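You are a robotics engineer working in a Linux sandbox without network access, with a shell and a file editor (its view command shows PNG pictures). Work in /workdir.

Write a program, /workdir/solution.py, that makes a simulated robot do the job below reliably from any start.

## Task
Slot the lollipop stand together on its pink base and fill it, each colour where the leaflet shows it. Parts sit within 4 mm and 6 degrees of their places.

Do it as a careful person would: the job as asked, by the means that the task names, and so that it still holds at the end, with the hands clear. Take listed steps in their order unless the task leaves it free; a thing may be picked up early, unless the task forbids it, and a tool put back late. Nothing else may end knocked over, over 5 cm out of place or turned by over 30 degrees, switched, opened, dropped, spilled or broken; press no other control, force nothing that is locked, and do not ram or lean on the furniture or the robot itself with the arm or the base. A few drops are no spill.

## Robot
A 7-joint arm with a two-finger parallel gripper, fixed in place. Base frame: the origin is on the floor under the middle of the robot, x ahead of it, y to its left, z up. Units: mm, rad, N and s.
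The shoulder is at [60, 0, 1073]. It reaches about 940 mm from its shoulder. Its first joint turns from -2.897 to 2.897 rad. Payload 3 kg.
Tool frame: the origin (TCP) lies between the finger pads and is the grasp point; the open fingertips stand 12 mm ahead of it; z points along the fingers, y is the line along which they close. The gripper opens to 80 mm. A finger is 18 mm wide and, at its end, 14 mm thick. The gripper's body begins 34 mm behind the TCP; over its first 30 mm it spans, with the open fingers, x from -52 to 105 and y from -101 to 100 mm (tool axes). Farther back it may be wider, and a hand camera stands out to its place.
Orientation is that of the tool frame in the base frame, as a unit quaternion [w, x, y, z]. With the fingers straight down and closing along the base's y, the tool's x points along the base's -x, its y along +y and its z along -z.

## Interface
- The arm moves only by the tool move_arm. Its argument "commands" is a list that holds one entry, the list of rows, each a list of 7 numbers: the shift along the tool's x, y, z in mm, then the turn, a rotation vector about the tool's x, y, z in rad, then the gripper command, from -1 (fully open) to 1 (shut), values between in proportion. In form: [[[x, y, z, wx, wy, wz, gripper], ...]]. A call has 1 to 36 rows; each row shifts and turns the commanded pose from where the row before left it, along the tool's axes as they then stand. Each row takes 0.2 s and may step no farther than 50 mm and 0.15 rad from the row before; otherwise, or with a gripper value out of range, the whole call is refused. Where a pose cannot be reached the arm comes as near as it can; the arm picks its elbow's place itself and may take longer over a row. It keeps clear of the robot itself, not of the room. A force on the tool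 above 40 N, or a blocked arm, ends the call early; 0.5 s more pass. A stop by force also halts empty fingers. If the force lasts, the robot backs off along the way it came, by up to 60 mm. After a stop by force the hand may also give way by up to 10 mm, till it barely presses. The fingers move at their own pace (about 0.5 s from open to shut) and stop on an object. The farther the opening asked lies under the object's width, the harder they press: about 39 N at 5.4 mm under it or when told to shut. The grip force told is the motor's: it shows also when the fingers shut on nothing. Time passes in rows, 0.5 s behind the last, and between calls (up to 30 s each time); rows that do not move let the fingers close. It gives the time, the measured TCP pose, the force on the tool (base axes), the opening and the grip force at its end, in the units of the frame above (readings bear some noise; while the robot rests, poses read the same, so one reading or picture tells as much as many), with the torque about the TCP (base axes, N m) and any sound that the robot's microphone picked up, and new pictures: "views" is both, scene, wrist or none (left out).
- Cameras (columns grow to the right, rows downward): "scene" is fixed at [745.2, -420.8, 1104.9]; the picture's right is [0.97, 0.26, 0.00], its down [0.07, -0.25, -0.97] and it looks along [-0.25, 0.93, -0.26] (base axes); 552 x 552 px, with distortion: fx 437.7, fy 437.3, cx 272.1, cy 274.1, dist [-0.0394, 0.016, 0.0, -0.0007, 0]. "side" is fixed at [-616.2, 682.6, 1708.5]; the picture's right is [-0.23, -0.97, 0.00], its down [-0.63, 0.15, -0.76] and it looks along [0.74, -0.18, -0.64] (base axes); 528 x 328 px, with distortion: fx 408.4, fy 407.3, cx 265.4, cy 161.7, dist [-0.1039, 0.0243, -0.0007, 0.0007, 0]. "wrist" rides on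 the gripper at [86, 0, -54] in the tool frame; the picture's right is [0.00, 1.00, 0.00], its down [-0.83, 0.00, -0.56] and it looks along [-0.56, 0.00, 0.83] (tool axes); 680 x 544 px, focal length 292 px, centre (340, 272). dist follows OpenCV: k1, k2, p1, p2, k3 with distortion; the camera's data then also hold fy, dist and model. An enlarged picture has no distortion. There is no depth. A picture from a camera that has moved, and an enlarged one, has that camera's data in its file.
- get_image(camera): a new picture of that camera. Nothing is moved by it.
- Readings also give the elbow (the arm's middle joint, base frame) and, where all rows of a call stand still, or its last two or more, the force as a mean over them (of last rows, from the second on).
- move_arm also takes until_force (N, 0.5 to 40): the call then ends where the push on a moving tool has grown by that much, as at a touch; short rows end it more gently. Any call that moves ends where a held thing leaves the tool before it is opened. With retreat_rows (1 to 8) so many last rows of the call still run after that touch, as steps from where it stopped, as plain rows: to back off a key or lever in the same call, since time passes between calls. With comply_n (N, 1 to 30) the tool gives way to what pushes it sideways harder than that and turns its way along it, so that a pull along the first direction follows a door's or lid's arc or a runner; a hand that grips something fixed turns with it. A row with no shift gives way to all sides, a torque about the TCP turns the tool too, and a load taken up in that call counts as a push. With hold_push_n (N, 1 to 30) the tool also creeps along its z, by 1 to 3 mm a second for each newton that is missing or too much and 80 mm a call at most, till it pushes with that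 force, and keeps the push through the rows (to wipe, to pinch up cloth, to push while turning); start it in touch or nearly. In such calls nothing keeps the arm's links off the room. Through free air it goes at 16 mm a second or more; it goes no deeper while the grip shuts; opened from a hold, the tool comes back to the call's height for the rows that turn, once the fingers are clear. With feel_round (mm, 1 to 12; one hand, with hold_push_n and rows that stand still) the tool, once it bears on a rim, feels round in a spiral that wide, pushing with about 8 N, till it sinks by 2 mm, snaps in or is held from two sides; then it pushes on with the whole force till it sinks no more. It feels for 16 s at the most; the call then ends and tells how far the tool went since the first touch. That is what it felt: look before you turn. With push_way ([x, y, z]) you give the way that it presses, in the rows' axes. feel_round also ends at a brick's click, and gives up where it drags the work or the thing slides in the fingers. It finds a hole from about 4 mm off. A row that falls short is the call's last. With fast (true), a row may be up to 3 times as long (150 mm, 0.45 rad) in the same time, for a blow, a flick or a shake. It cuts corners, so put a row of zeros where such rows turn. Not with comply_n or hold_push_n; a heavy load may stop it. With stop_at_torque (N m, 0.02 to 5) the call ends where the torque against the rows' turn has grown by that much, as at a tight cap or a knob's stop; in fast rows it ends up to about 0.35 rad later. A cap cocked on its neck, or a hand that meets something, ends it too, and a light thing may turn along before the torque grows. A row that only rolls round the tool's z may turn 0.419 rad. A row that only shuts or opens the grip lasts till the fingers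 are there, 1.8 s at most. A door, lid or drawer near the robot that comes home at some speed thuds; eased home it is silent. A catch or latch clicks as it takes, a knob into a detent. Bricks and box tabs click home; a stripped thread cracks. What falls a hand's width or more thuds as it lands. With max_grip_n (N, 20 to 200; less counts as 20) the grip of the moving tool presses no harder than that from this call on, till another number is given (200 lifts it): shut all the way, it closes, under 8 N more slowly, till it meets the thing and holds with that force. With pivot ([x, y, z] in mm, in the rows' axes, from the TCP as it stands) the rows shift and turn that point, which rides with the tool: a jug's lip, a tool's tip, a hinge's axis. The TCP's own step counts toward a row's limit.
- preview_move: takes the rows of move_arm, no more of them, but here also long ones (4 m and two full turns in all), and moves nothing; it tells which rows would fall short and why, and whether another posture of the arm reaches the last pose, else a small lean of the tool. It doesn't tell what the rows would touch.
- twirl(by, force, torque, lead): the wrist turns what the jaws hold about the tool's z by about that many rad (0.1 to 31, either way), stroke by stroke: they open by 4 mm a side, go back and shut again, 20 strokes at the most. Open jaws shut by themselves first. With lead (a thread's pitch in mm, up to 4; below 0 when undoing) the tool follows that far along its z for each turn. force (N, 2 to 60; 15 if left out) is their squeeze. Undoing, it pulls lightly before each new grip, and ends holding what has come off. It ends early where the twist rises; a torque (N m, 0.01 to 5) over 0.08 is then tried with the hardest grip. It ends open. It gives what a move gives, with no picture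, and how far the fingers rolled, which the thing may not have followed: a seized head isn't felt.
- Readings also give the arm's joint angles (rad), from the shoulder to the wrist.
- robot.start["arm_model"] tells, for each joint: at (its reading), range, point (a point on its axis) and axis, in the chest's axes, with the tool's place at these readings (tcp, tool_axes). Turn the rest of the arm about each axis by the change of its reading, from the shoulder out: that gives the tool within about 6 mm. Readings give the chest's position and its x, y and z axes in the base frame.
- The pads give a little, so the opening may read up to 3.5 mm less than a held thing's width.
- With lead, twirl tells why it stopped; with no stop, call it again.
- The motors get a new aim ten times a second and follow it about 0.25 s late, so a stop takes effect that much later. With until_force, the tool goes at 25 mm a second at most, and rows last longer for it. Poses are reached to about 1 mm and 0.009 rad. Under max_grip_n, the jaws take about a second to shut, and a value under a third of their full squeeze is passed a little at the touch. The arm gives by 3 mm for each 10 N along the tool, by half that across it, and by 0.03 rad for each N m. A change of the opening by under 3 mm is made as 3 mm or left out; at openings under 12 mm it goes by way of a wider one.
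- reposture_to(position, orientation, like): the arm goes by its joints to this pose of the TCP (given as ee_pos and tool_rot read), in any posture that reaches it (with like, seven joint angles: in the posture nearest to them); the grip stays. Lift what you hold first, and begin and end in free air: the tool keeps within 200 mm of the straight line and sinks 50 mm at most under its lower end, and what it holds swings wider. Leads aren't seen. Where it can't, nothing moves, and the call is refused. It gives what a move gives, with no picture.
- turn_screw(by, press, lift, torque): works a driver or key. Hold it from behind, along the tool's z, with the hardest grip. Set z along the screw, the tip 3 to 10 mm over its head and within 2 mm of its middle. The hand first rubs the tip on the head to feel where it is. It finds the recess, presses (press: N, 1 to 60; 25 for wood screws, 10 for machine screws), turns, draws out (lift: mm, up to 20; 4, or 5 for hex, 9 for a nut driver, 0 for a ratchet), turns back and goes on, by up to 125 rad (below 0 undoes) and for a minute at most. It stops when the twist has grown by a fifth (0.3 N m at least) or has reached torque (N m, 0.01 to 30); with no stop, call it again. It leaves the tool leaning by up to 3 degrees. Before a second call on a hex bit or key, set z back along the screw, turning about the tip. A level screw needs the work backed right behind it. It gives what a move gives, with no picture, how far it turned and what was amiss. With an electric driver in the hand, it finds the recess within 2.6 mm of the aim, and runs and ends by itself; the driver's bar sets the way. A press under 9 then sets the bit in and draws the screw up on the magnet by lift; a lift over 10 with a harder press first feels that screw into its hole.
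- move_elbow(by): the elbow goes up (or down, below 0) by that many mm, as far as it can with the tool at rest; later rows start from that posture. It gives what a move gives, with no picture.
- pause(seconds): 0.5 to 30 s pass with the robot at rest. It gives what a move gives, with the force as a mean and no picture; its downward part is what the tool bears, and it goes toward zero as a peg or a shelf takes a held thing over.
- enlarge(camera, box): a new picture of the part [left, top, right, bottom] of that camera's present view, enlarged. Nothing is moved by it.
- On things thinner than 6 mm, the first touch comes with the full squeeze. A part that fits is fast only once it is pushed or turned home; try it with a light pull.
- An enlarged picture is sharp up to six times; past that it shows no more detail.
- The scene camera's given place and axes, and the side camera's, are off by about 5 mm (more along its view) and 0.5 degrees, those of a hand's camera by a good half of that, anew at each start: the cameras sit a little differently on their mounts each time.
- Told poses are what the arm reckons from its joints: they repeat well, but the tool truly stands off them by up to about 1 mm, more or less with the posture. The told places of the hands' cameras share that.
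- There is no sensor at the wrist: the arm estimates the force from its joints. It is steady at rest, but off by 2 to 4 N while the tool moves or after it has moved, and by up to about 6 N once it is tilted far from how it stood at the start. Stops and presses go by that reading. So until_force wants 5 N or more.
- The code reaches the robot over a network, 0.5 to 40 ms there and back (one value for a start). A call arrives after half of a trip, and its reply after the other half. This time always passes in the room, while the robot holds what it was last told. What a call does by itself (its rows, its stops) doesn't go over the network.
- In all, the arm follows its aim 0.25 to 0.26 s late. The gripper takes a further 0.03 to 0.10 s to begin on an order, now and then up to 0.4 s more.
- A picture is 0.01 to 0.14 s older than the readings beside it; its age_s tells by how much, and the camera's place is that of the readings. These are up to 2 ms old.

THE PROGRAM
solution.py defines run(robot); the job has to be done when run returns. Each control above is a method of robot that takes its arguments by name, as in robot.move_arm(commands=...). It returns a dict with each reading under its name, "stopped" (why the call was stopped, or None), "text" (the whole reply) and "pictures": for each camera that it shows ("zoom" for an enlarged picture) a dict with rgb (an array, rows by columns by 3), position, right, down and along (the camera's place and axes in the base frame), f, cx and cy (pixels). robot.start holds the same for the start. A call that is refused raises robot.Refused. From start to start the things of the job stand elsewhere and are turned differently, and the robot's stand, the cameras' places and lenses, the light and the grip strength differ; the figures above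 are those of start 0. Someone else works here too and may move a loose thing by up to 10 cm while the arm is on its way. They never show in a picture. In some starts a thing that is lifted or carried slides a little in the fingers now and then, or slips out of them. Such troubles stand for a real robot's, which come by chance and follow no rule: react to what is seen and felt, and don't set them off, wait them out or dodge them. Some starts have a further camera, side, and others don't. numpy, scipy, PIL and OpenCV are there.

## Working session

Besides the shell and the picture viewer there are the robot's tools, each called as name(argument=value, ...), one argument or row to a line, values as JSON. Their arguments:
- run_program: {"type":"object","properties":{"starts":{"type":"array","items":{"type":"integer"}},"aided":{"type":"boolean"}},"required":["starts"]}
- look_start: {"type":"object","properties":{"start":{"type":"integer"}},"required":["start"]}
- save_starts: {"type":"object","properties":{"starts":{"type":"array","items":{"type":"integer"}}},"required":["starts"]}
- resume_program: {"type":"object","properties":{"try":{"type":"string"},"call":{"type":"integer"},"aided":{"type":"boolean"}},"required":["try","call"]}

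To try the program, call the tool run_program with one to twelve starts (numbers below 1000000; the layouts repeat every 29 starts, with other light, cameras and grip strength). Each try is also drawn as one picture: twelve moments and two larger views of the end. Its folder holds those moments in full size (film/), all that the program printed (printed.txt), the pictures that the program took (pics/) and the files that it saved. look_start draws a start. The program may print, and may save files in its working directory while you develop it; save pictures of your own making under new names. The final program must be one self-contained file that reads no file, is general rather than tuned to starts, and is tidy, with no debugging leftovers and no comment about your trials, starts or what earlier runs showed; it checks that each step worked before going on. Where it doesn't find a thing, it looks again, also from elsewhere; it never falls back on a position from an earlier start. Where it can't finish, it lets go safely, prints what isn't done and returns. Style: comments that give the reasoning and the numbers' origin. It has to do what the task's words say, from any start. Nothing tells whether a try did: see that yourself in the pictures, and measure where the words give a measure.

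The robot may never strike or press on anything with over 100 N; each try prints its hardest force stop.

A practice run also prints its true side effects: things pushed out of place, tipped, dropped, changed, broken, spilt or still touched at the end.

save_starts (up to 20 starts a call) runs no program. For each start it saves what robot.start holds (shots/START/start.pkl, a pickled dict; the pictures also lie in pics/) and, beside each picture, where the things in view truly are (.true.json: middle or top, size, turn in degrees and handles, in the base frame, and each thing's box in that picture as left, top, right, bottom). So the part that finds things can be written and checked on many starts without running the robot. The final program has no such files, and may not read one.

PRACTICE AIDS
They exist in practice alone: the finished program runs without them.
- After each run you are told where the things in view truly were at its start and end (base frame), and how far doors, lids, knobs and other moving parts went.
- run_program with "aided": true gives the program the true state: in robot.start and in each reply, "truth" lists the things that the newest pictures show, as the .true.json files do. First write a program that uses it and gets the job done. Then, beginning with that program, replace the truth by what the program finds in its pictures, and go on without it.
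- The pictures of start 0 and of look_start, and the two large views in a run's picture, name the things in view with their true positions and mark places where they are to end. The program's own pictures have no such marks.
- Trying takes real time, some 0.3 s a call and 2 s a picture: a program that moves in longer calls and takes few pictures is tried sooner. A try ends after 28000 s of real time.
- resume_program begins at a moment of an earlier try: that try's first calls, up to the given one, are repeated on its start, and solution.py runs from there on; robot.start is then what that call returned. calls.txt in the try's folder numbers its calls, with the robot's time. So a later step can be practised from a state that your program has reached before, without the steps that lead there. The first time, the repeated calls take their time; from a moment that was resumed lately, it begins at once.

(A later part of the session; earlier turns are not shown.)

View /workdir/runs/052_start4006/film.png

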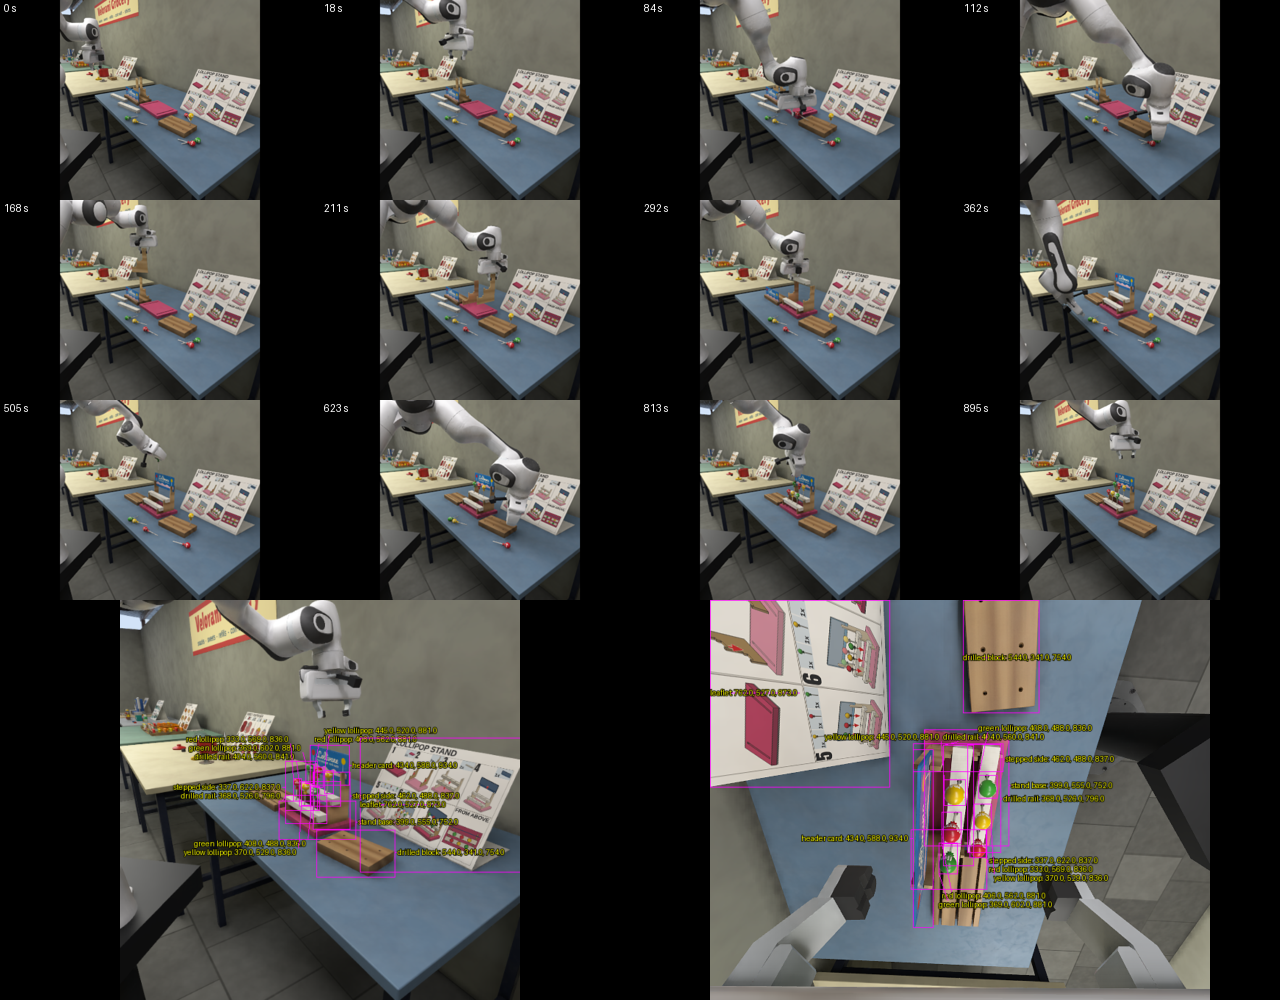

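run_program(
  starts=[4012,4013,4014,4015,4016,4017,4018,4019,4020],
)

```text
start 4012: the program ran to its end; ended at 691 s after 504 calls; force stops 0; side effects: none; picture: runs/053_start4012/film.png
truly, at the start (base frame, mm): stand base middle [452.0, 605.0, 752.0], turned 46.0 degrees; stepped side middle [122.0, 717.0, 833.0], turned -48.0 degrees; stepped side middle [208.0, 687.0, 833.0], turned 132.0 degrees; drilled rail middle [-13.0, 645.0, 751.0], turned 148.0 degrees; drilled rail middle [279.0, 384.0, 751.0], turned -13.0 degrees; header card middle [116.0, 658.0, 792.0], turned -48.0 degrees; red lollipop middle [601.0, 108.0, 748.0], turned 117.0 degrees; yellow lollipop middle [457.0, 371.0, 748.0], turned -71.0 degrees; green lollipop middle [634.0, 324.0, 748.0], turned -179.0 degrees; green lollipop middle [459.0, 412.0, 748.0], turned -42.0 degrees; red lollipop middle [744.0, 222.0, 748.0], turned -175.0 degrees; yellow lollipop middle [410.0, 199.0, 748.0], turned -100.0 degrees; drilled block middle [536.0, 273.0, 754.0], turned -51.0 degrees
truly, at the end (base frame, mm): stand base middle [452.0, 605.0, 752.0], turned 46.0 degrees; stepped side middle [387.0, 540.0, 837.0], turned 136.0 degrees; stepped side middle [516.0, 671.0, 837.0], turned 136.0 degrees; drilled rail middle [447.0, 610.0, 841.0], turned -135.0 degrees; drilled rail middle [481.0, 576.0, 796.0], turned -135.0 degrees; header card middle [417.0, 639.0, 934.0], turned -135.0 degrees; red lollipop middle [440.0, 538.0, 836.0], turned -123.0 degrees; yellow lollipop middle [479.0, 579.0, 836.0], turned -134.0 degrees; green lollipop middle [518.0, 618.0, 836.0], turned 172.0 degrees; green lollipop middle [406.0, 572.0, 881.0], turned -133.0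 degrees; red lollipop middle [445.0, 612.0, 881.0], turned -171.0 degrees; yellow lollipop middle [483.0, 651.0, 881.0], turned -177.0 degrees; leaflet middle [791.0, 434.0, 873.0], turned -52.0 degrees; drilled block middle [536.0, 273.0, 754.0], turned -51.0 degrees

start 4013: the program ran to its end; ended at 851 s after 570 calls; force stops 0; side effects: none; picture: runs/053_start4013/film.png
truly, at the start (base frame, mm): stand base middle [452.0, 467.0, 752.0], turned -45.0 degrees; stepped side middle [210.0, 729.0, 833.0], turned -15.0 degrees; stepped side middle [298.0, 751.0, 833.0], turned 165.0 degrees; drilled rail middle [70.0, 654.0, 751.0], turned 147.0 degrees; drilled rail middle [304.0, 406.0, 751.0], turned -45.0 degrees; header card middle [237.0, 676.0, 792.0], turned -15.0 degrees; red lollipop middle [572.0, 110.0, 748.0], turned 150.0 degrees; yellow lollipop middle [397.0, 202.0, 745.0], turned 147.0 degrees; green lollipop middle [516.0, 611.0, 748.0], turned 152.0 degrees; green lollipop middle [756.0, 192.0, 748.0], turned 74.0 degrees; red lollipop middle [716.0, 326.0, 748.0], turned -136.0 degrees; yellow lollipop middle [638.0, 422.0, 748.0], turned 81.0 degrees; drilled block middle [608.0, 255.0, 754.0], turned -45.0 degrees
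truly, at the end (base frame, mm): stand base middle [452.0, 467.0, 752.0], turned -45.0 degrees; stepped side middle [388.0, 532.0, 837.0], turned 45.0 degrees; stepped side middle [518.0, 402.0, 837.0], turned 45.0 degrees; drilled rail middle [457.0, 472.0, 841.0], turned 135.0 degrees; drilled rail middle [423.0, 437.0, 796.0], turned -45.0 degrees; header card middle [487.0, 501.0, 934.0], turned -45.0 degrees; red lollipop middle [385.0, 479.0, 836.0], turned 110.0 degrees; yellow lollipop middle [499.0, 435.0, 881.0], turned 175.0 degrees; green lollipop middle [465.0, 400.0, 836.0], turned 79.0 degrees; green lollipop middle [420.0, 513.0, 881.0], turned 179.0 degrees; red lollipop middle [459.0, 475.0, 881.0], turned 121.0 degrees; yellow lollipop middle [425.0, 439.0, 836.0], turned 96.0 degrees; drilled block middle [608.0, 255.0, 754.0], turned -45.0 degrees

start 4014: the program ran to its end; ended at 1261 s after 761 calls; force stops 4, the hardest at 40 N; side effects: none; picture: runs/053_start4014/film.png
truly, at the start (base frame, mm): stand base middle [561.0, 348.0, 752.0], turned -44.0 degrees; stepped side middle [346.0, 618.0, 833.0], turned -18.0 degrees; stepped side middle [435.0, 635.0, 833.0], turned 162.0 degrees; drilled rail middle [302.0, 446.0, 751.0], turned -64.0 degrees; drilled rail middle [593.0, 69.0, 751.0], turned 137.0 degrees; header card middle [370.0, 564.0, 792.0], turned -18.0 degrees; red lollipop middle [730.0, 229.0, 748.0], turned -152.0 degrees; yellow lollipop middle [850.0, -6.0, 748.0], turned -69.0 degrees; green lollipop middle [612.0, 150.0, 748.0], turned 12.0 degrees; green lollipop middle [807.0, 239.0, 748.0], turned 40.0 degrees; red lollipop middle [517.0, 194.0, 748.0], turned 64.0 degrees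; yellow lollipop middle [900.0, 134.0, 748.0], turned -64.0 degrees
truly, at the end (base frame, mm): stand base middle [561.0, 348.0, 752.0], turned -44.0 degrees; stepped side middle [495.0, 412.0, 837.0], turned 46.0 degrees; stepped side middle [628.0, 284.0, 837.0], turned 46.0 degrees; drilled rail middle [532.0, 318.0, 796.0], turned 136.0 degrees; drilled rail middle [566.0, 353.0, 841.0], turned -44.0 degrees; header card middle [595.0, 383.0, 934.0], turned 136.0 degrees; red lollipop middle [568.0, 355.0, 881.0], turned 119.0 degrees; yellow lollipop middle [607.0, 318.0, 881.0], turned 143.0 degrees; green lollipop middle [682.0, 67.0, 748.0], turned 47.0 degrees; green lollipop middle [527.0, 393.0, 881.0], turned 159.0 degrees; red lollipop middle [517.0, 194.0, 748.0], turned 64.0 degrees; yellow lollipop middle [900.0, 134.0, 748.0], turned -64.0 degrees; drilled block middle [705.0, 139.0, 754.0], turned -42.0 degrees; leaflet middle [941.0, 387.0, 873.0], turned -60.0 degrees
Trying again: the green lollipop is not where it was
Trying again: the green lollipop had to be pushed into the open
Trying again: the green lollipop had to be pushed into the open
Trying again: the green lollipop had to be pushed into the open
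Trying again: the green lollipop had to be pushed into the open
Trying again: the green lollipop had to be pushed into the open
Trying again: the green lollipop had to be pushed into the open
Trying again: the green lollipop had to be pushed into the open
Trying again: the green lollipop had to be pushed into the open
Trying again: the green lollipop had to be pushed into the open
Trying again: the green lollipop had to be pushed into the open
Trying again: the green lollipop had to be pushed into the open
Trying again: the green lollipop had to be pushed into the open
Trying again: the green lollipop had to be pushed into the open
Trying again: the green lollipop had to be pushed into the open
Trying again: the green lollipop had to be pushed into the open
Not finished: the same step keeps failing
The green lollipop in the front rail is not in place.
The yellow lollipop in the front rail is not in place.
The red lollipop in the front rail is not in place.

start 4015: the program ran to its end; ended at 664 s after 489 calls; force stops 0; side effects: none; picture: runs/053_start4015/film.png
truly, at the start (base frame, mm): stand base middle [357.0, 498.0, 752.0], turned 32.0 degrees; stepped side middle [169.0, 735.0, 833.0], turned -19.0 degrees; stepped side middle [259.0, 750.0, 833.0], turned 161.0 degrees; drilled rail middle [98.0, 617.0, 751.0], turned 135.0 degrees; drilled rail middle [217.0, 359.0, 751.0], turned 120.0 degrees; header card middle [192.0, 680.0, 792.0], turned -19.0 degrees; red lollipop middle [689.0, 177.0, 748.0], turned 116.0 degrees; yellow lollipop middle [594.0, 476.0, 748.0], turned -126.0 degrees; green lollipop middle [715.0, 338.0, 748.0], turned 55.0 degrees; green lollipop middle [416.0, 258.0, 748.0], turned 36.0 degrees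; red lollipop middle [571.0, 374.0, 748.0], turned -154.0 degrees; yellow lollipop middle [432.0, 173.0, 748.0], turned -105.0 degrees; panel holder middle [207.0, 722.0, 753.0], turned -19.0 degrees
truly, at the end (base frame, mm): stand base middle [357.0, 498.0, 752.0], turned 32.0 degrees; stepped side middle [279.0, 449.0, 837.0], turned 122.0 degrees; stepped side middle [434.0, 548.0, 837.0], turned 122.0 degrees; drilled rail middle [353.0, 504.0, 841.0], turned 32.0 degrees; drilled rail middle [379.0, 463.0, 796.0], turned 32.0 degrees; header card middle [331.0, 539.0, 934.0], turned -148.0 degrees; red lollipop middle [330.0, 435.0, 836.0], turned -130.0 degrees; yellow lollipop middle [398.0, 536.0, 881.0], turned -138.0 degrees; green lollipop middle [304.0, 477.0, 881.0], turned 177.0 degrees; green lollipop middle [424.0, 495.0, 836.0], turned -147.0 degrees; red lollipop middle [351.0, 501.0, 881.0], turned -164.0 degrees; yellow lollipop middle [378.0, 467.0, 836.0], turned 168.0 degrees; drilled block middle [537.0, 255.0, 754.0], turned -45.0 degrees

start 4016: the program ran to its end; ended at 910 s after 623 calls; force stops 0; side effects: none; picture: runs/053_start4016/film.png
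truly, at the start (base frame, mm): stand base middle [482.0, 356.0, 752.0], turned -41.0 degrees; stepped side middle [267.0, 599.0, 833.0], turned -58.0 degrees; stepped side middle [346.0, 555.0, 833.0], turned 122.0 degrees; drilled rail middle [204.0, 459.0, 751.0], turned 142.0 degrees; drilled rail middle [364.0, 220.0, 751.0], turned -53.0 degrees; header card middle [250.0, 542.0, 792.0], turned -58.0 degrees; red lollipop middle [810.0, 112.0, 748.0], turned 101.0 degrees; yellow lollipop middle [682.0, 302.0, 748.0], turned -30.0 degrees; green lollipop middle [535.0, 53.0, 748.0], turned 176.0 degrees; green lollipop middle [610.0, 56.0, 748.0], turned -140.0 degrees; red lollipop middle [757.0, 211.0, 748.0], turned 133.0 degrees; yellow lollipop middle [494.0, 146.0, 748.0], turned -42.0 degrees; drilled block middle [643.0, 148.0, 754.0], turned -45.0 degrees
truly, at the end (base frame, mm): stand base middle [482.0, 357.0, 752.0], turned -41.0 degrees; stepped side middle [413.0, 417.0, 837.0], turned 49.0 degrees; stepped side middle [552.0, 297.0, 837.0], turned 49.0 degrees; drilled rail middle [455.0, 325.0, 796.0], turned -41.0 degrees; drilled rail middle [487.0, 362.0, 841.0], turned -41.0 degrees; header card middle [514.0, 394.0, 934.0], turned 139.0 degrees; red lollipop middle [489.0, 365.0, 881.0], turned 120.0 degrees; yellow lollipop middle [457.0, 328.0, 836.0], turned 158.0 degrees; green lollipop middle [500.0, 291.0, 836.0], turned -175.0 degrees; green lollipop middle [447.0, 400.0, 881.0], turned 134.0 degrees; red lollipop middle [416.0, 363.0, 836.0], turned 119.0 degrees; yellow lollipop middle [531.0, 328.0, 881.0], turned 131.0 degrees; drilled block middle [643.0, 148.0, 754.0], turned -45.0 degrees
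Trying again: there is no clear way

start 4017: the program ran to its end; ended at 869 s after 585 calls; force stops 0; side effects: none; picture: runs/053_start4017/film.png
truly, at the start (base frame, mm): stand base middle [551.0, 403.0, 752.0], turned -47.0 degrees; stepped side middle [372.0, 684.0, 833.0], turned -38.0 degrees; stepped side middle [462.0, 669.0, 833.0], turned 142.0 degrees; drilled rail middle [249.0, 564.0, 751.0], turned -38.0 degrees; drilled rail middle [406.0, 328.0, 751.0], turned -43.0 degrees; header card middle [376.0, 625.0, 792.0], turned -38.0 degrees; red lollipop middle [624.0, 481.0, 748.0], turned 75.0 degrees; yellow lollipop middle [553.0, 195.0, 748.0], turned -143.0 degrees; green lollipop middle [901.0, 223.0, 748.0], turned 12.0 degrees; green lollipop middle [633.0, 135.0, 748.0], turned -56.0 degrees; red lollipop middle [791.0, 346.0, 748.0], turned 84.0 degrees; yellow lollipop middle [704.0, 78.0, 748.0], turned 88.0 degrees
truly, at the end (base frame, mm): stand base middle [551.0, 403.0, 752.0], turned -47.0 degrees; stepped side middle [489.0, 470.0, 837.0], turned 43.0 degrees; stepped side middle [615.0, 336.0, 837.0], turned 43.0 degrees; drilled rail middle [557.0, 408.0, 841.0], turned 133.0 degrees; drilled rail middle [522.0, 374.0, 796.0], turned 133.0 degrees; header card middle [587.0, 436.0, 934.0], turned 133.0 degrees; red lollipop middle [559.0, 410.0, 881.0], turned 148.0 degrees; yellow lollipop middle [597.0, 369.0, 881.0], turned 111.0 degrees; green lollipop middle [561.0, 336.0, 836.0], turned 179.0 degrees; green lollipop middle [521.0, 450.0, 881.0], turned 125.0 degrees; red lollipop middle [486.0, 416.0, 836.0], turned 100.0 degrees; yellow lollipop middle [524.0, 376.0, 836.0], turned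 113.0 degrees; drilled block middle [714.0, 219.0, 754.0], turned -45.0 degrees

start 4018: the program ran to its end; ended at 771 s after 533 calls; force stops 0; side effects: none; picture: runs/053_start4018/film.png
truly, at the start (base frame, mm): stand base middle [436.0, 566.0, 752.0], turned 44.0 degrees; stepped side middle [204.0, 715.0, 833.0], turned -11.0 degrees; stepped side middle [291.0, 743.0, 833.0], turned 169.0 degrees; drilled rail middle [86.0, 620.0, 751.0], turned -49.0 degrees; drilled rail middle [306.0, 355.0, 751.0], turned -44.0 degrees; header card middle [234.0, 664.0, 792.0], turned -11.0 degrees; red lollipop middle [540.0, 401.0, 748.0], turned -58.0 degrees; yellow lollipop middle [650.0, 184.0, 748.0], turned 145.0 degrees; green lollipop middle [445.0, 283.0, 748.0], turned -137.0 degrees; green lollipop middle [435.0, 220.0, 748.0], turned -122.0 degrees; red lollipop middle [551.0, 142.0, 748.0], turned 174.0 degrees; yellow lollipop middle [719.0, 190.0, 748.0], turned 90.0 degrees; panel holder middle [243.0, 707.0, 753.0], turned -11.0 degrees
truly, at the end (base frame, mm): stand base middle [436.0, 566.0, 752.0], turned 44.0 degrees; stepped side middle [369.0, 503.0, 837.0], turned 134.0 degrees; stepped side middle [502.0, 630.0, 837.0], turned 134.0 degrees; drilled rail middle [431.0, 571.0, 841.0], turned -136.0 degrees; drilled rail middle [464.0, 537.0, 796.0], turned -136.0 degrees; header card middle [402.0, 601.0, 934.0], turned -136.0 degrees; red lollipop middle [429.0, 573.0, 881.0], turned -165.0 degrees; yellow lollipop middle [469.0, 612.0, 881.0], turned -47.0 degrees; green lollipop middle [388.0, 534.0, 881.0], turned -144.0 degrees; green lollipop middle [503.0, 578.0, 836.0], turned -168.0 degrees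; red lollipop middle [422.0, 501.0, 836.0], turned -154.0 degrees; yellow lollipop middle [462.0, 539.0, 836.0], turned -151.0 degrees; drilled block middle [573.0, 290.0, 754.0], turned -45.0 degrees; leaflet middle [810.0, 383.0, 873.0], turned -46.0 degrees
Trying again: the red lollipop had to be pushed into the open
Trying again: the red lollipop had to be pushed into the open

start 4019: the program ran to its end; ended at 858 s after 593 calls; force stops 0; side effects: none; picture: runs/053_start4019/film.png
truly, at the start (base frame, mm): stand base middle [485.0, 461.0, 752.0], turned -43.0 degrees; stepped side middle [297.0, 739.0, 833.0], turned -69.0 degrees; stepped side middle [366.0, 680.0, 833.0], turned 111.0 degrees; drilled rail middle [153.0, 552.0, 751.0], turned -58.0 degrees; drilled rail middle [440.0, 277.0, 751.0], turned 133.0 degrees; header card middle [270.0, 686.0, 792.0], turned -69.0 degrees; red lollipop middle [601.0, 75.0, 748.0], turned 48.0 degrees; yellow lollipop middle [734.0, 288.0, 748.0], turned 118.0 degrees; green lollipop middle [571.0, 176.0, 748.0], turned -130.0 degrees; green lollipop middle [831.0, 211.0, 748.0], turned 10.0 degrees; red lollipop middle [760.0, 156.0, 748.0], turned 13.0 degrees; yellow lollipop middle [663.0, 360.0, 748.0], turned 89.0 degrees; panel holder middle [311.0, 702.0, 753.0], turned -69.0 degrees
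truly, at the end (base frame, mm): stand base middle [485.0, 461.0, 752.0], turned -43.0 degrees; stepped side middle [553.0, 398.0, 837.0], turned 47.0 degrees; stepped side middle [418.0, 524.0, 837.0], turned 47.0 degrees; drilled rail middle [490.0, 466.0, 841.0], turned 137.0 degrees; drilled rail middle [457.0, 430.0, 796.0], turned -43.0 degrees; header card middle [518.0, 496.0, 934.0], turned -43.0 degrees; red lollipop middle [492.0, 468.0, 881.0], turned 95.0 degrees; yellow lollipop middle [460.0, 432.0, 836.0], turned 118.0 degrees; green lollipop middle [501.0, 394.0, 836.0], turned 171.0 degrees; green lollipop middle [451.0, 506.0, 881.0], turned 107.0 degrees; red lollipop middle [419.0, 470.0, 836.0], turned 98.0 degrees; yellow lollipop middle [533.0, 430.0, 881.0], turned 140.0 degrees; drilled block middle [643.0, 219.0, 754.0], turned -45.0 degrees; leaflet middle [846.0, 474.0, 873.0], turned -52.0 degrees
Trying again: the green lollipop had to be pushed into the open
Trying again: the side has slid in the fingers

start 4020: the program ran to its end; ended at 733 s after 510 calls; force stops 0; side effects: none; picture: runs/053_start4020/film.png
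truly, at the start (base frame, mm): stand base middle [561.0, 358.0, 752.0], turned 90.0 degrees; stepped side middle [579.0, 664.0, 833.0], turned -89.0 degrees; stepped side middle [625.0, 586.0, 833.0], turned 91.0 degrees; drilled rail middle [424.0, 629.0, 751.0], turned 86.0 degrees; drilled rail middle [423.0, 389.0, 751.0], turned -87.0 degrees; header card middle [536.0, 623.0, 792.0], turned -89.0 degrees; red lollipop middle [724.0, -67.0, 748.0], turned 140.0 degrees; yellow lollipop middle [748.0, 201.0, 748.0], turned 30.0 degrees; green lollipop middle [430.0, 2.0, 748.0], turned 5.0 degrees; green lollipop middle [396.0, 224.0, 748.0], turned -33.0 degrees; red lollipop middle [468.0, 97.0, 748.0], turned -177.0 degrees; yellow lollipop middle [492.0, 209.0, 748.0], turned -64.0 degrees; drilled block middle [560.0, 100.0, 754.0], turned -90.0 degrees
truly, at the end (base frame, mm): stand base middle [561.0, 358.0, 752.0], turned 90.0 degrees; stepped side middle [561.0, 450.0, 837.0], turned 0.0 degrees; stepped side middle [562.0, 266.0, 837.0], turned 0.0 degrees; drilled rail middle [568.0, 358.0, 841.0], turned 90.0 degrees; drilled rail middle [520.0, 358.0, 796.0], turned -90.0 degrees; header card middle [609.0, 358.0, 934.0], turned -90.0 degrees; red lollipop middle [571.0, 358.0, 881.0], turned 80.0 degrees; yellow lollipop middle [523.0, 359.0, 836.0], turned 84.0 degrees; green lollipop middle [571.0, 415.0, 881.0], turned 81.0 degrees; green lollipop middle [523.0, 301.0, 836.0], turned 159.0 degrees; red lollipop middle [523.0, 414.0, 836.0], turned 77.0 degrees; yellow lollipop middle [572.0, 302.0, 881.0], turned 113.0 degrees; drilled block middle [560.0, 100.0, 754.0], turned -90.0 degrees
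```

run_program(
  starts=[4021,4022,4023,4024,4025,4026,4027,4028,4029,4030],
)

```text
start 4021: the program ran to its end; ended at 739 s after 519 calls; force stops 0; side effects: none; picture: runs/054_start4021/film.png
truly, at the start (base frame, mm): stand base middle [434.0, 452.0, 752.0], turned -47.0 degrees; stepped side middle [257.0, 745.0, 833.0], turned -62.0 degrees; stepped side middle [333.0, 695.0, 833.0], turned 118.0 degrees; drilled rail middle [180.0, 573.0, 751.0], turned 114.0 degrees; drilled rail middle [388.0, 316.0, 751.0], turned 137.0 degrees; header card middle [236.0, 690.0, 792.0], turned -62.0 degrees; red lollipop middle [519.0, 131.0, 748.0], turned 33.0 degrees; yellow lollipop middle [750.0, 111.0, 748.0], turned -45.0 degrees; green lollipop middle [326.0, 291.0, 748.0], turned -144.0 degrees; green lollipop middle [717.0, 375.0, 748.0], turned -74.0 degrees; red lollipop middle [518.0, 338.0, 749.0], turned 153.0 degrees; yellow lollipop middle [545.0, 188.0, 748.0], turned -156.0 degrees; drilled block middle [608.0, 255.0, 754.0], turned -45.0 degrees
truly, at the end (base frame, mm): stand base middle [434.0, 452.0, 752.0], turned -47.0 degrees; stepped side middle [372.0, 520.0, 837.0], turned 43.0 degrees; stepped side middle [497.0, 385.0, 837.0], turned 43.0 degrees; drilled rail middle [439.0, 457.0, 841.0], turned 133.0 degrees; drilled rail middle [404.0, 425.0, 796.0], turned -47.0 degrees; header card middle [471.0, 486.0, 934.0], turned -47.0 degrees; red lollipop middle [442.0, 460.0, 881.0], turned 145.0 degrees; yellow lollipop middle [479.0, 419.0, 881.0], turned 149.0 degrees; green lollipop middle [403.0, 501.0, 881.0], turned 108.0 degrees; green lollipop middle [444.0, 385.0, 836.0], turned -178.0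 degrees; red lollipop middle [368.0, 467.0, 836.0], turned -72.0 degrees; yellow lollipop middle [406.0, 427.0, 836.0], turned 151.0 degrees; drilled block middle [610.0, 253.0, 754.0], turned -44.0 degrees; leaflet middle [806.0, 549.0, 873.0], turned -38.0 degrees

start 4022: the program ran to its end; ended at 777 s after 543 calls; force stops 0; side effects: none; picture: runs/054_start4022/film.png
truly, at the start (base frame, mm): stand base middle [548.0, 440.0, 752.0], turned -51.0 degrees; stepped side middle [312.0, 680.0, 833.0], turned -29.0 degrees; stepped side middle [403.0, 680.0, 833.0], turned 151.0 degrees; drilled rail middle [197.0, 620.0, 751.0], turned -52.0 degrees; drilled rail middle [398.0, 377.0, 751.0], turned 139.0 degrees; header card middle [326.0, 622.0, 792.0], turned -29.0 degrees; red lollipop middle [865.0, 147.0, 748.0], turned -44.0 degrees; yellow lollipop middle [782.0, 436.0, 749.0], turned -128.0 degrees; green lollipop middle [830.0, 270.0, 748.0], turned 143.0 degrees; green lollipop middle [522.0, 225.0, 748.0], turned -167.0 degrees; red lollipop middle [691.0, 74.0, 748.0], turned -43.0 degrees; yellow lollipop middle [608.0, 158.0, 748.0], turned -87.0 degrees; drilled block middle [714.0, 219.0, 754.0], turned -45.0 degrees
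truly, at the end (base frame, mm): stand base middle [549.0, 440.0, 752.0], turned -51.0 degrees; stepped side middle [491.0, 512.0, 837.0], turned 39.0 degrees; stepped side middle [607.0, 369.0, 837.0], turned 39.0 degrees; drilled rail middle [554.0, 445.0, 841.0], turned 129.0 degrees; drilled rail middle [517.0, 415.0, 796.0], turned 129.0 degrees; header card middle [586.0, 471.0, 934.0], turned -51.0 degrees; red lollipop middle [484.0, 460.0, 836.0], turned 91.0 degrees; yellow lollipop middle [519.0, 417.0, 836.0], turned 117.0 degrees; green lollipop middle [554.0, 373.0, 836.0], turned -162.0 degrees; green lollipop middle [521.0, 491.0, 881.0], turned 98.0 degrees; red lollipop middle [557.0, 447.0, 881.0], turned 114.0 degrees; yellow lollipop middle [592.0, 402.0, 881.0], turned 104.0 degrees; drilled block middle [714.0, 219.0, 754.0], turned -45.0 degrees
Trying again: the yellow lollipop is not where it was

start 4023: the program ran to its end; ended at 914 s after 621 calls; force stops 0; side effects: none; picture: runs/054_start4023/film.png
truly, at the start (base frame, mm): stand base middle [518.0, 457.0, 752.0], turned -31.0 degrees; stepped side middle [324.0, 719.0, 833.0], turned -63.0 degrees; stepped side middle [400.0, 669.0, 833.0], turned 117.0 degrees; drilled rail middle [220.0, 510.0, 751.0], turned -51.0 degrees; drilled rail middle [466.0, 285.0, 751.0], turned -52.0 degrees; header card middle [304.0, 664.0, 792.0], turned -63.0 degrees; red lollipop middle [746.0, 398.0, 748.0], turned 66.0 degrees; yellow lollipop middle [832.0, 305.0, 748.0], turned 31.0 degrees; green lollipop middle [755.0, 311.0, 748.0], turned 37.0 degrees; green lollipop middle [623.0, 182.0, 748.0], turned 32.0 degrees; red lollipop middle [699.0, 100.0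, 748.0], turned 114.0 degrees; yellow lollipop middle [539.0, 130.0, 745.0], turned 120.0 degrees; panel holder middle [343.0, 684.0, 753.0], turned -63.0 degrees
truly, at the end (base frame, mm): stand base middle [518.0, 457.0, 752.0], turned -31.0 degrees; stepped side middle [439.0, 504.0, 837.0], turned 59.0 degrees; stepped side middle [598.0, 411.0, 837.0], turned 59.0 degrees; drilled rail middle [522.0, 463.0, 841.0], turned 149.0 degrees; drilled rail middle [497.0, 422.0, 796.0], turned -31.0 degrees; header card middle [543.0, 498.0, 934.0], turned 149.0 degrees; red lollipop middle [524.0, 466.0, 881.0], turned 161.0 degrees; yellow lollipop middle [572.0, 437.0, 881.0], turned 165.0 degrees; green lollipop middle [546.0, 397.0, 836.0], turned -169.0 degrees; green lollipop middle [476.0, 494.0, 881.0], turned 156.0 degrees; red lollipop middle [450.0, 453.0, 836.0], turned 142.0 degrees; yellow lollipop middle [498.0, 425.0, 836.0], turned 138.0 degrees; drilled block middle [679.0, 255.0, 754.0], turned -45.0 degrees; leaflet middle [848.0, 549.0, 873.0], turned -55.0 degrees
Trying again: the side has slid in the fingers
Trying again: the rail has slipped out
Trying again: the card is not where it was

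start 4024: the program ran to its end; ended at 1731 s after 1065 calls; force stops 0; side effects: none; picture: runs/054_start4024/film.png
truly, at the start (base frame, mm): stand base middle [471.0, 387.0, 752.0], turned -43.0 degrees; stepped side middle [292.0, 638.0, 833.0], turned -49.0 degrees; stepped side middle [378.0, 607.0, 833.0], turned 131.0 degrees; drilled rail middle [176.0, 516.0, 751.0], turned 119.0 degrees; drilled rail middle [339.0, 276.0, 751.0], turned 147.0 degrees; header card middle [286.0, 579.0, 792.0], turned -49.0 degrees; red lollipop middle [735.0, 87.0, 748.0], turned -30.0 degrees; yellow lollipop middle [611.0, 52.0, 748.0], turned 91.0 degrees; green lollipop middle [478.0, 163.0, 748.0], turned -28.0 degrees; green lollipop middle [701.0, 129.0, 748.0], turned -33.0 degrees; red lollipop middle [740.0, 193.0, 749.0], turned 135.0 degrees; yellow lollipop middle [663.0, 286.0, 748.0], turned -122.0 degrees; panel holder middle [319.0, 608.0, 753.0], turned -49.0 degrees; drilled block middle [608.0, 184.0, 754.0], turned -45.0 degrees
truly, at the end (base frame, mm): stand base middle [471.0, 387.0, 752.0], turned -43.0 degrees; stepped side middle [399.0, 454.0, 837.0], turned 47.0 degrees; stepped side middle [534.0, 329.0, 837.0], turned 47.0 degrees; drilled rail middle [472.0, 396.0, 841.0], turned 137.0 degrees; drilled rail middle [441.0, 359.0, 796.0], turned -43.0 degrees; header card middle [496.0, 429.0, 934.0], turned 137.0 degrees; red lollipop middle [474.0, 393.0, 881.0], turned 122.0 degrees; yellow lollipop middle [443.0, 361.0, 836.0], turned 5.0 degrees; green lollipop middle [435.0, 434.0, 881.0], turned 125.0 degrees; green lollipop middle [479.0, 319.0, 836.0], turned -122.0 degrees; red lollipop middle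 [402.0, 399.0, 836.0], turned 180.0 degrees; yellow lollipop middle [517.0, 358.0, 881.0], turned 121.0 degrees; drilled block middle [608.0, 184.0, 754.0], turned -45.0 degrees; leaflet middle [852.0, 386.0, 873.0], turned -54.0 degrees
Trying again: the green lollipop had to be pushed into the open
Trying again: the red lollipop is not where it was
Trying again: the red lollipop has slipped out
Trying again: the red lollipop has slipped out
Trying again: the rail is not where it was
Trying again: the yellow lollipop has slipped out
Trying again: the yellow lollipop has slipped out
Trying again: there is no clear way
The left side may lean too far.
The right side may lean too far.
The yellow lollipop in the back rail may lean too far.
The green lollipop in the back rail may lean too far.

start 4025: the program ran to its end; ended at 826 s after 571 calls; force stops 0; side effects: none; picture: runs/054_start4025/film.png
truly, at the start (base frame, mm): stand base middle [466.0, 508.0, 752.0], turned 135.0 degrees; stepped side middle [245.0, 720.0, 833.0], turned -72.0 degrees; stepped side middle [311.0, 657.0, 833.0], turned 108.0 degrees; drilled rail middle [152.0, 557.0, 751.0], turned -37.0 degrees; drilled rail middle [408.0, 265.0, 751.0], turned 133.0 degrees; header card middle [215.0, 668.0, 792.0], turned -72.0 degrees; red lollipop middle [701.0, 330.0, 748.0], turned -92.0 degrees; yellow lollipop middle [679.0, 156.0, 748.0], turned 118.0 degrees; green lollipop middle [740.0, 292.0, 748.0], turned -98.0 degrees; green lollipop middle [790.0, 187.0, 748.0], turned 176.0 degrees; red lollipop middle [661.0, 88.0, 748.0], turned -73.0 degrees; yellow lollipop middle [667.0, 244.0, 793.0], turned -45.0 degrees; drilled block middle [601.0, 268.0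, 754.0], turned -45.0 degrees
truly, at the end (base frame, mm): stand base middle [466.0, 508.0, 752.0], turned 135.0 degrees; stepped side middle [401.0, 573.0, 837.0], turned 45.0 degrees; stepped side middle [531.0, 443.0, 837.0], turned 45.0 degrees; drilled rail middle [471.0, 513.0, 841.0], turned -45.0 degrees; drilled rail middle [437.0, 479.0, 796.0], turned 135.0 degrees; header card middle [500.0, 542.0, 934.0], turned -45.0 degrees; red lollipop middle [473.0, 515.0, 881.0], turned 134.0 degrees; yellow lollipop middle [439.0, 482.0, 836.0], turned 179.0 degrees; green lollipop middle [434.0, 555.0, 881.0], turned 147.0 degrees; green lollipop middle [478.0, 442.0, 836.0], turned 165.0 degrees; red lollipop middle [399.0, 521.0, 836.0], turned 138.0 degrees; yellow lollipop middle [512.0, 476.0, 881.0], turned -33.0 degrees; drilled block middle [601.0, 267.0, 754.0], turned -45.0 degrees; leaflet middle [820.0, 466.0, 873.0], turned -53.0 degrees
Trying again: the side has slipped out

start 4026: the program ran to its end; ended at 829 s after 564 calls; force stops 0; side effects: none; picture: runs/054_start4026/film.png
truly, at the start (base frame, mm): stand base middle [485.0, 342.0, 752.0], turned -47.0 degrees; stepped side middle [235.0, 619.0, 833.0], turned -46.0 degrees; stepped side middle [322.0, 591.0, 833.0], turned 134.0 degrees; drilled rail middle [159.0, 472.0, 751.0], turned -79.0 degrees; drilled rail middle [393.0, 254.0, 751.0], turned -51.0 degrees; header card middle [231.0, 560.0, 792.0], turned -46.0 degrees; red lollipop middle [505.0, 85.0, 748.0], turned -67.0 degrees; yellow lollipop middle [518.0, 121.0, 748.0], turned 125.0 degrees; green lollipop middle [726.0, 1.0, 748.0], turned -168.0 degrees; green lollipop middle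 [690.0, 311.0, 748.0], turned 58.0 degrees; red lollipop middle [570.0, 56.0, 748.0], turned 75.0 degrees; yellow lollipop middle [401.0, 121.0, 745.0], turned 92.0 degrees; drilled block middle [643.0, 149.0, 754.0], turned -45.0 degrees
truly, at the end (base frame, mm): stand base middle [485.0, 342.0, 752.0], turned -47.0 degrees; stepped side middle [424.0, 410.0, 837.0], turned 43.0 degrees; stepped side middle [548.0, 275.0, 837.0], turned 43.0 degrees; drilled rail middle [490.0, 347.0, 841.0], turned 132.0 degrees; drilled rail middle [455.0, 314.0, 796.0], turned -48.0 degrees; header card middle [521.0, 375.0, 934.0], turned 132.0 degrees; red lollipop middle [492.0, 350.0, 881.0], turned 131.0 degrees; yellow lollipop middle [458.0, 317.0, 836.0], turned 115.0 degrees; green lollipop middle [496.0, 275.0, 836.0], turned 178.0 degrees; green lollipop middle [456.0, 390.0, 881.0], turned 103.0 degrees; red lollipop middle [420.0, 357.0, 836.0], turned 62.0 degrees; yellow lollipop middle [531.0, 307.0, 881.0], turned 141.0 degrees; drilled block middle [643.0, 149.0, 754.0], turned -45.0 degrees; leaflet middle [824.0, 450.0, 873.0], turned -32.0 degrees
Trying again: the arm was stopped on its way

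start 4027: the program ran to its end; ended at 839 s after 566 calls; force stops 0; side effects: none; picture: runs/054_start4027/film.png
truly, at the start (base frame, mm): stand base middle [454.0, 433.0, 752.0], turned -46.0 degrees; stepped side middle [296.0, 722.0, 833.0], turned -47.0 degrees; stepped side middle [382.0, 694.0, 833.0], turned 133.0 degrees; drilled rail middle [197.0, 622.0, 751.0], turned -29.0 degrees; drilled rail middle [463.0, 188.0, 751.0], turned -52.0 degrees; header card middle [291.0, 662.0, 792.0], turned -47.0 degrees; red lollipop middle [654.0, 52.0, 748.0], turned 73.0 degrees; yellow lollipop middle [519.0, 259.0, 748.0], turned 163.0 degrees; green lollipop middle [195.0, 433.0, 748.0], turned 72.0 degrees; green lollipop middle [592.0, 506.0, 748.0], turned -129.0 degrees; red lollipop middle [670.0, 423.0, 748.0], turned 73.0 degrees; yellow lollipop middle [802.0, 266.0, 748.0], turned -61.0 degrees; panel holder middle [323.0, 693.0, 753.0], turned -47.0 degrees
truly, at the end (base frame, mm): stand base middle [454.0, 433.0, 752.0], turned -46.0 degrees; stepped side middle [390.0, 500.0, 837.0], turned 44.0 degrees; stepped side middle [518.0, 367.0, 837.0], turned 44.0 degrees; drilled rail middle [459.0, 438.0, 841.0], turned -46.0 degrees; drilled rail middle [424.0, 405.0, 796.0], turned -46.0 degrees; header card middle [489.0, 467.0, 934.0], turned -46.0 degrees; red lollipop middle [388.0, 447.0, 836.0], turned 106.0 degrees; yellow lollipop middle [501.0, 400.0, 881.0], turned 149.0 degrees; green lollipop middle [422.0, 480.0, 881.0], turned 156.0 degrees; green lollipop middle [465.0, 367.0, 836.0], turned 173.0 degrees; red lollipop middle [462.0, 440.0, 881.0], turned 119.0 degrees; yellow lollipop middle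 [426.0, 407.0, 836.0], turned 77.0 degrees; drilled block middle [643.0, 219.0, 754.0], turned -45.0 degrees

start 4028: the program ran to its end; ended at 680 s after 489 calls; force stops 0; side effects: none; picture: runs/054_start4028/film.png
truly, at the start (base frame, mm): stand base middle [443.0, 524.0, 752.0], turned -147.0 degrees; stepped side middle [241.0, 735.0, 833.0], turned -65.0 degrees; stepped side middle [314.0, 681.0, 833.0], turned 115.0 degrees; drilled rail middle [114.0, 568.0, 751.0], turned 119.0 degrees; drilled rail middle [321.0, 388.0, 751.0], turned -47.0 degrees; header card middle [217.0, 681.0, 792.0], turned -65.0 degrees; red lollipop middle [454.0, 174.0, 748.0], turned -10.0 degrees; yellow lollipop middle [325.0, 278.0, 749.0], turned -37.0 degrees; green lollipop middle [544.0, 55.0, 748.0], turned 165.0 degrees; green lollipop middle [567.0, 436.0, 748.0], turned -42.0 degrees; red lollipop middle [694.0, 317.0, 748.0], turned 13.0 degrees; yellow lollipop middle [733.0, 143.0, 748.0], turned -163.0 degrees; drilled block middle [573.0, 219.0, 754.0], turned -45.0 degrees; panel holder middle [257.0, 699.0, 753.0], turned -65.0 degrees
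truly, at the end (base frame, mm): stand base middle [443.0, 524.0, 752.0], turned -147.0 degrees; stepped side middle [366.0, 474.0, 837.0], turned 123.0 degrees; stepped side middle [520.0, 575.0, 837.0], turned 123.0 degrees; drilled rail middle [466.0, 490.0, 796.0], turned 33.0 degrees; drilled rail middle [439.0, 530.0, 841.0], turned -147.0 degrees; header card middle [417.0, 565.0, 934.0], turned -147.0 degrees; red lollipop middle [438.0, 533.0, 881.0], turned 175.0 degrees; yellow lollipop middle [484.0, 563.0, 881.0], turned -68.0 degrees; green lollipop middle [511.0, 523.0, 836.0], turned -158.0 degrees; green lollipop middle [390.0, 501.0, 881.0], turned 176.0 degrees; red lollipop middle [417.0, 462.0, 836.0], turned -161.0 degrees; yellow lollipop middle [464.0, 492.0, 836.0], turned -159.0 degrees; leaflet middle [820.0, 429.0, 873.0], turned -40.0 degrees; drilled block middle [573.0, 219.0, 754.0], turned -45.0 degrees
Trying again: the red lollipop has slipped out

start 4029: the program ran to its end; ended at 738 s after 536 calls; force stops 0; side effects: none; picture: runs/054_start4029/film.png
truly, at the start (base frame, mm): stand base middle [528.0, 554.0, 752.0], turned -128.0 degrees; stepped side middle [294.0, 715.0, 833.0], turned -43.0 degrees; stepped side middle [383.0, 692.0, 833.0], turned 137.0 degrees; drilled rail middle [226.0, 511.0, 751.0], turned 147.0 degrees; drilled rail middle [461.0, 289.0, 751.0], turned 132.0 degrees; header card middle [293.0, 656.0, 792.0], turned -43.0 degrees; red lollipop middle [584.0, 167.0, 749.0], turned 109.0 degrees; yellow lollipop middle [659.0, 393.0, 748.0], turned 149.0 degrees; green lollipop middle [627.0, 451.0, 748.0], turned -176.0 degrees; green lollipop middle [812.0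, 147.0, 748.0], turned -140.0 degrees; red lollipop middle [561.0, 400.0, 748.0], turned 136.0 degrees; yellow lollipop middle [662.0, 158.0, 748.0], turned -170.0 degrees
truly, at the end (base frame, mm): stand base middle [528.0, 554.0, 752.0], turned -128.0 degrees; stepped side middle [472.0, 482.0, 837.0], turned 142.0 degrees; stepped side middle [584.0, 628.0, 837.0], turned 142.0 degrees; drilled rail middle [523.0, 559.0, 841.0], turned 52.0 degrees; drilled rail middle [561.0, 530.0, 796.0], turned -128.0 degrees; header card middle [490.0, 584.0, 934.0], turned -128.0 degrees; red lollipop middle [525.0, 487.0, 836.0], turned -49.0 degrees; yellow lollipop middle [559.0, 532.0, 836.0], turned -168.0 degrees; green lollipop middle [486.0, 517.0, 881.0], turned -166.0 degrees; green lollipop middle [593.0, 577.0, 836.0], turned -162.0 degrees; red lollipop middle [521.0, 562.0, 881.0], turned -128.0 degrees; yellow lollipop middle [556.0, 606.0, 881.0], turned -9.0 degrees; drilled block middle [679.0, 255.0, 754.0], turned -45.0 degrees
Trying again: the red lollipop is not where it was
Trying again: the red lollipop has slipped out

start 4030: the program ran to its end; ended at 659 s after 470 calls; force stops 0; side effects: none; picture: runs/054_start4030/film.png
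truly, at the start (base frame, mm): stand base middle [524.0, 568.0, 752.0], turned -137.0 degrees; stepped side middle [323.0, 743.0, 833.0], turned -22.0 degrees; stepped side middle [414.0, 753.0, 833.0], turned 158.0 degrees; drilled rail middle [223.0, 633.0, 751.0], turned 126.0 degrees; drilled rail middle [352.0, 371.0, 751.0], turned -45.0 degrees; header card middle [344.0, 687.0, 792.0], turned -22.0 degrees; red lollipop middle [666.0, 141.0, 748.0], turned 109.0 degrees; yellow lollipop middle [545.0, 399.0, 748.0], turned -62.0 degrees; green lollipop middle [537.0, 279.0, 748.0], turned 4.0 degrees; green lollipop middle [772.0, 235.0, 748.0], turned -39.0 degrees; red lollipop middle [498.0, 259.0, 748.0], turned -65.0 degrees; yellow lollipop middle [556.0, 236.0, 748.0], turned -61.0 degrees; drilled block middle [643.0, 290.0, 754.0], turned -45.0 degrees; panel holder middle [360.0, 728.0, 753.0], turned -22.0 degrees
truly, at the end (base frame, mm): stand base middle [524.0, 568.0, 752.0], turned -137.0 degrees; stepped side middle [458.0, 504.0, 837.0], turned 134.0 degrees; stepped side middle [591.0, 632.0, 837.0], turned 133.0 degrees; drilled rail middle [520.0, 573.0, 841.0], turned -136.0 degrees; drilled rail middle [553.0, 537.0, 796.0], turned -136.0 degrees; header card middle [491.0, 602.0, 934.0], turned -136.0 degrees; red lollipop middle [523.0, 571.0, 881.0], turned -144.0 degrees; yellow lollipop middle [551.0, 540.0, 836.0], turned 180.0 degrees; green lollipop middle [477.0, 537.0, 881.0], turned -150.0 degrees; green lollipop middle [592.0, 579.0, 836.0], turned -173.0 degrees; red lollipop middle [511.0, 500.0, 836.0], turned -173.0 degrees; yellow lollipop middle [562.0, 610.0, 881.0], turned 130.0 degrees; leaflet middle [864.0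, 406.0, 873.0], turned -36.0 degrees; drilled block middle [643.0, 290.0, 754.0], turned -45.0 degrees
```

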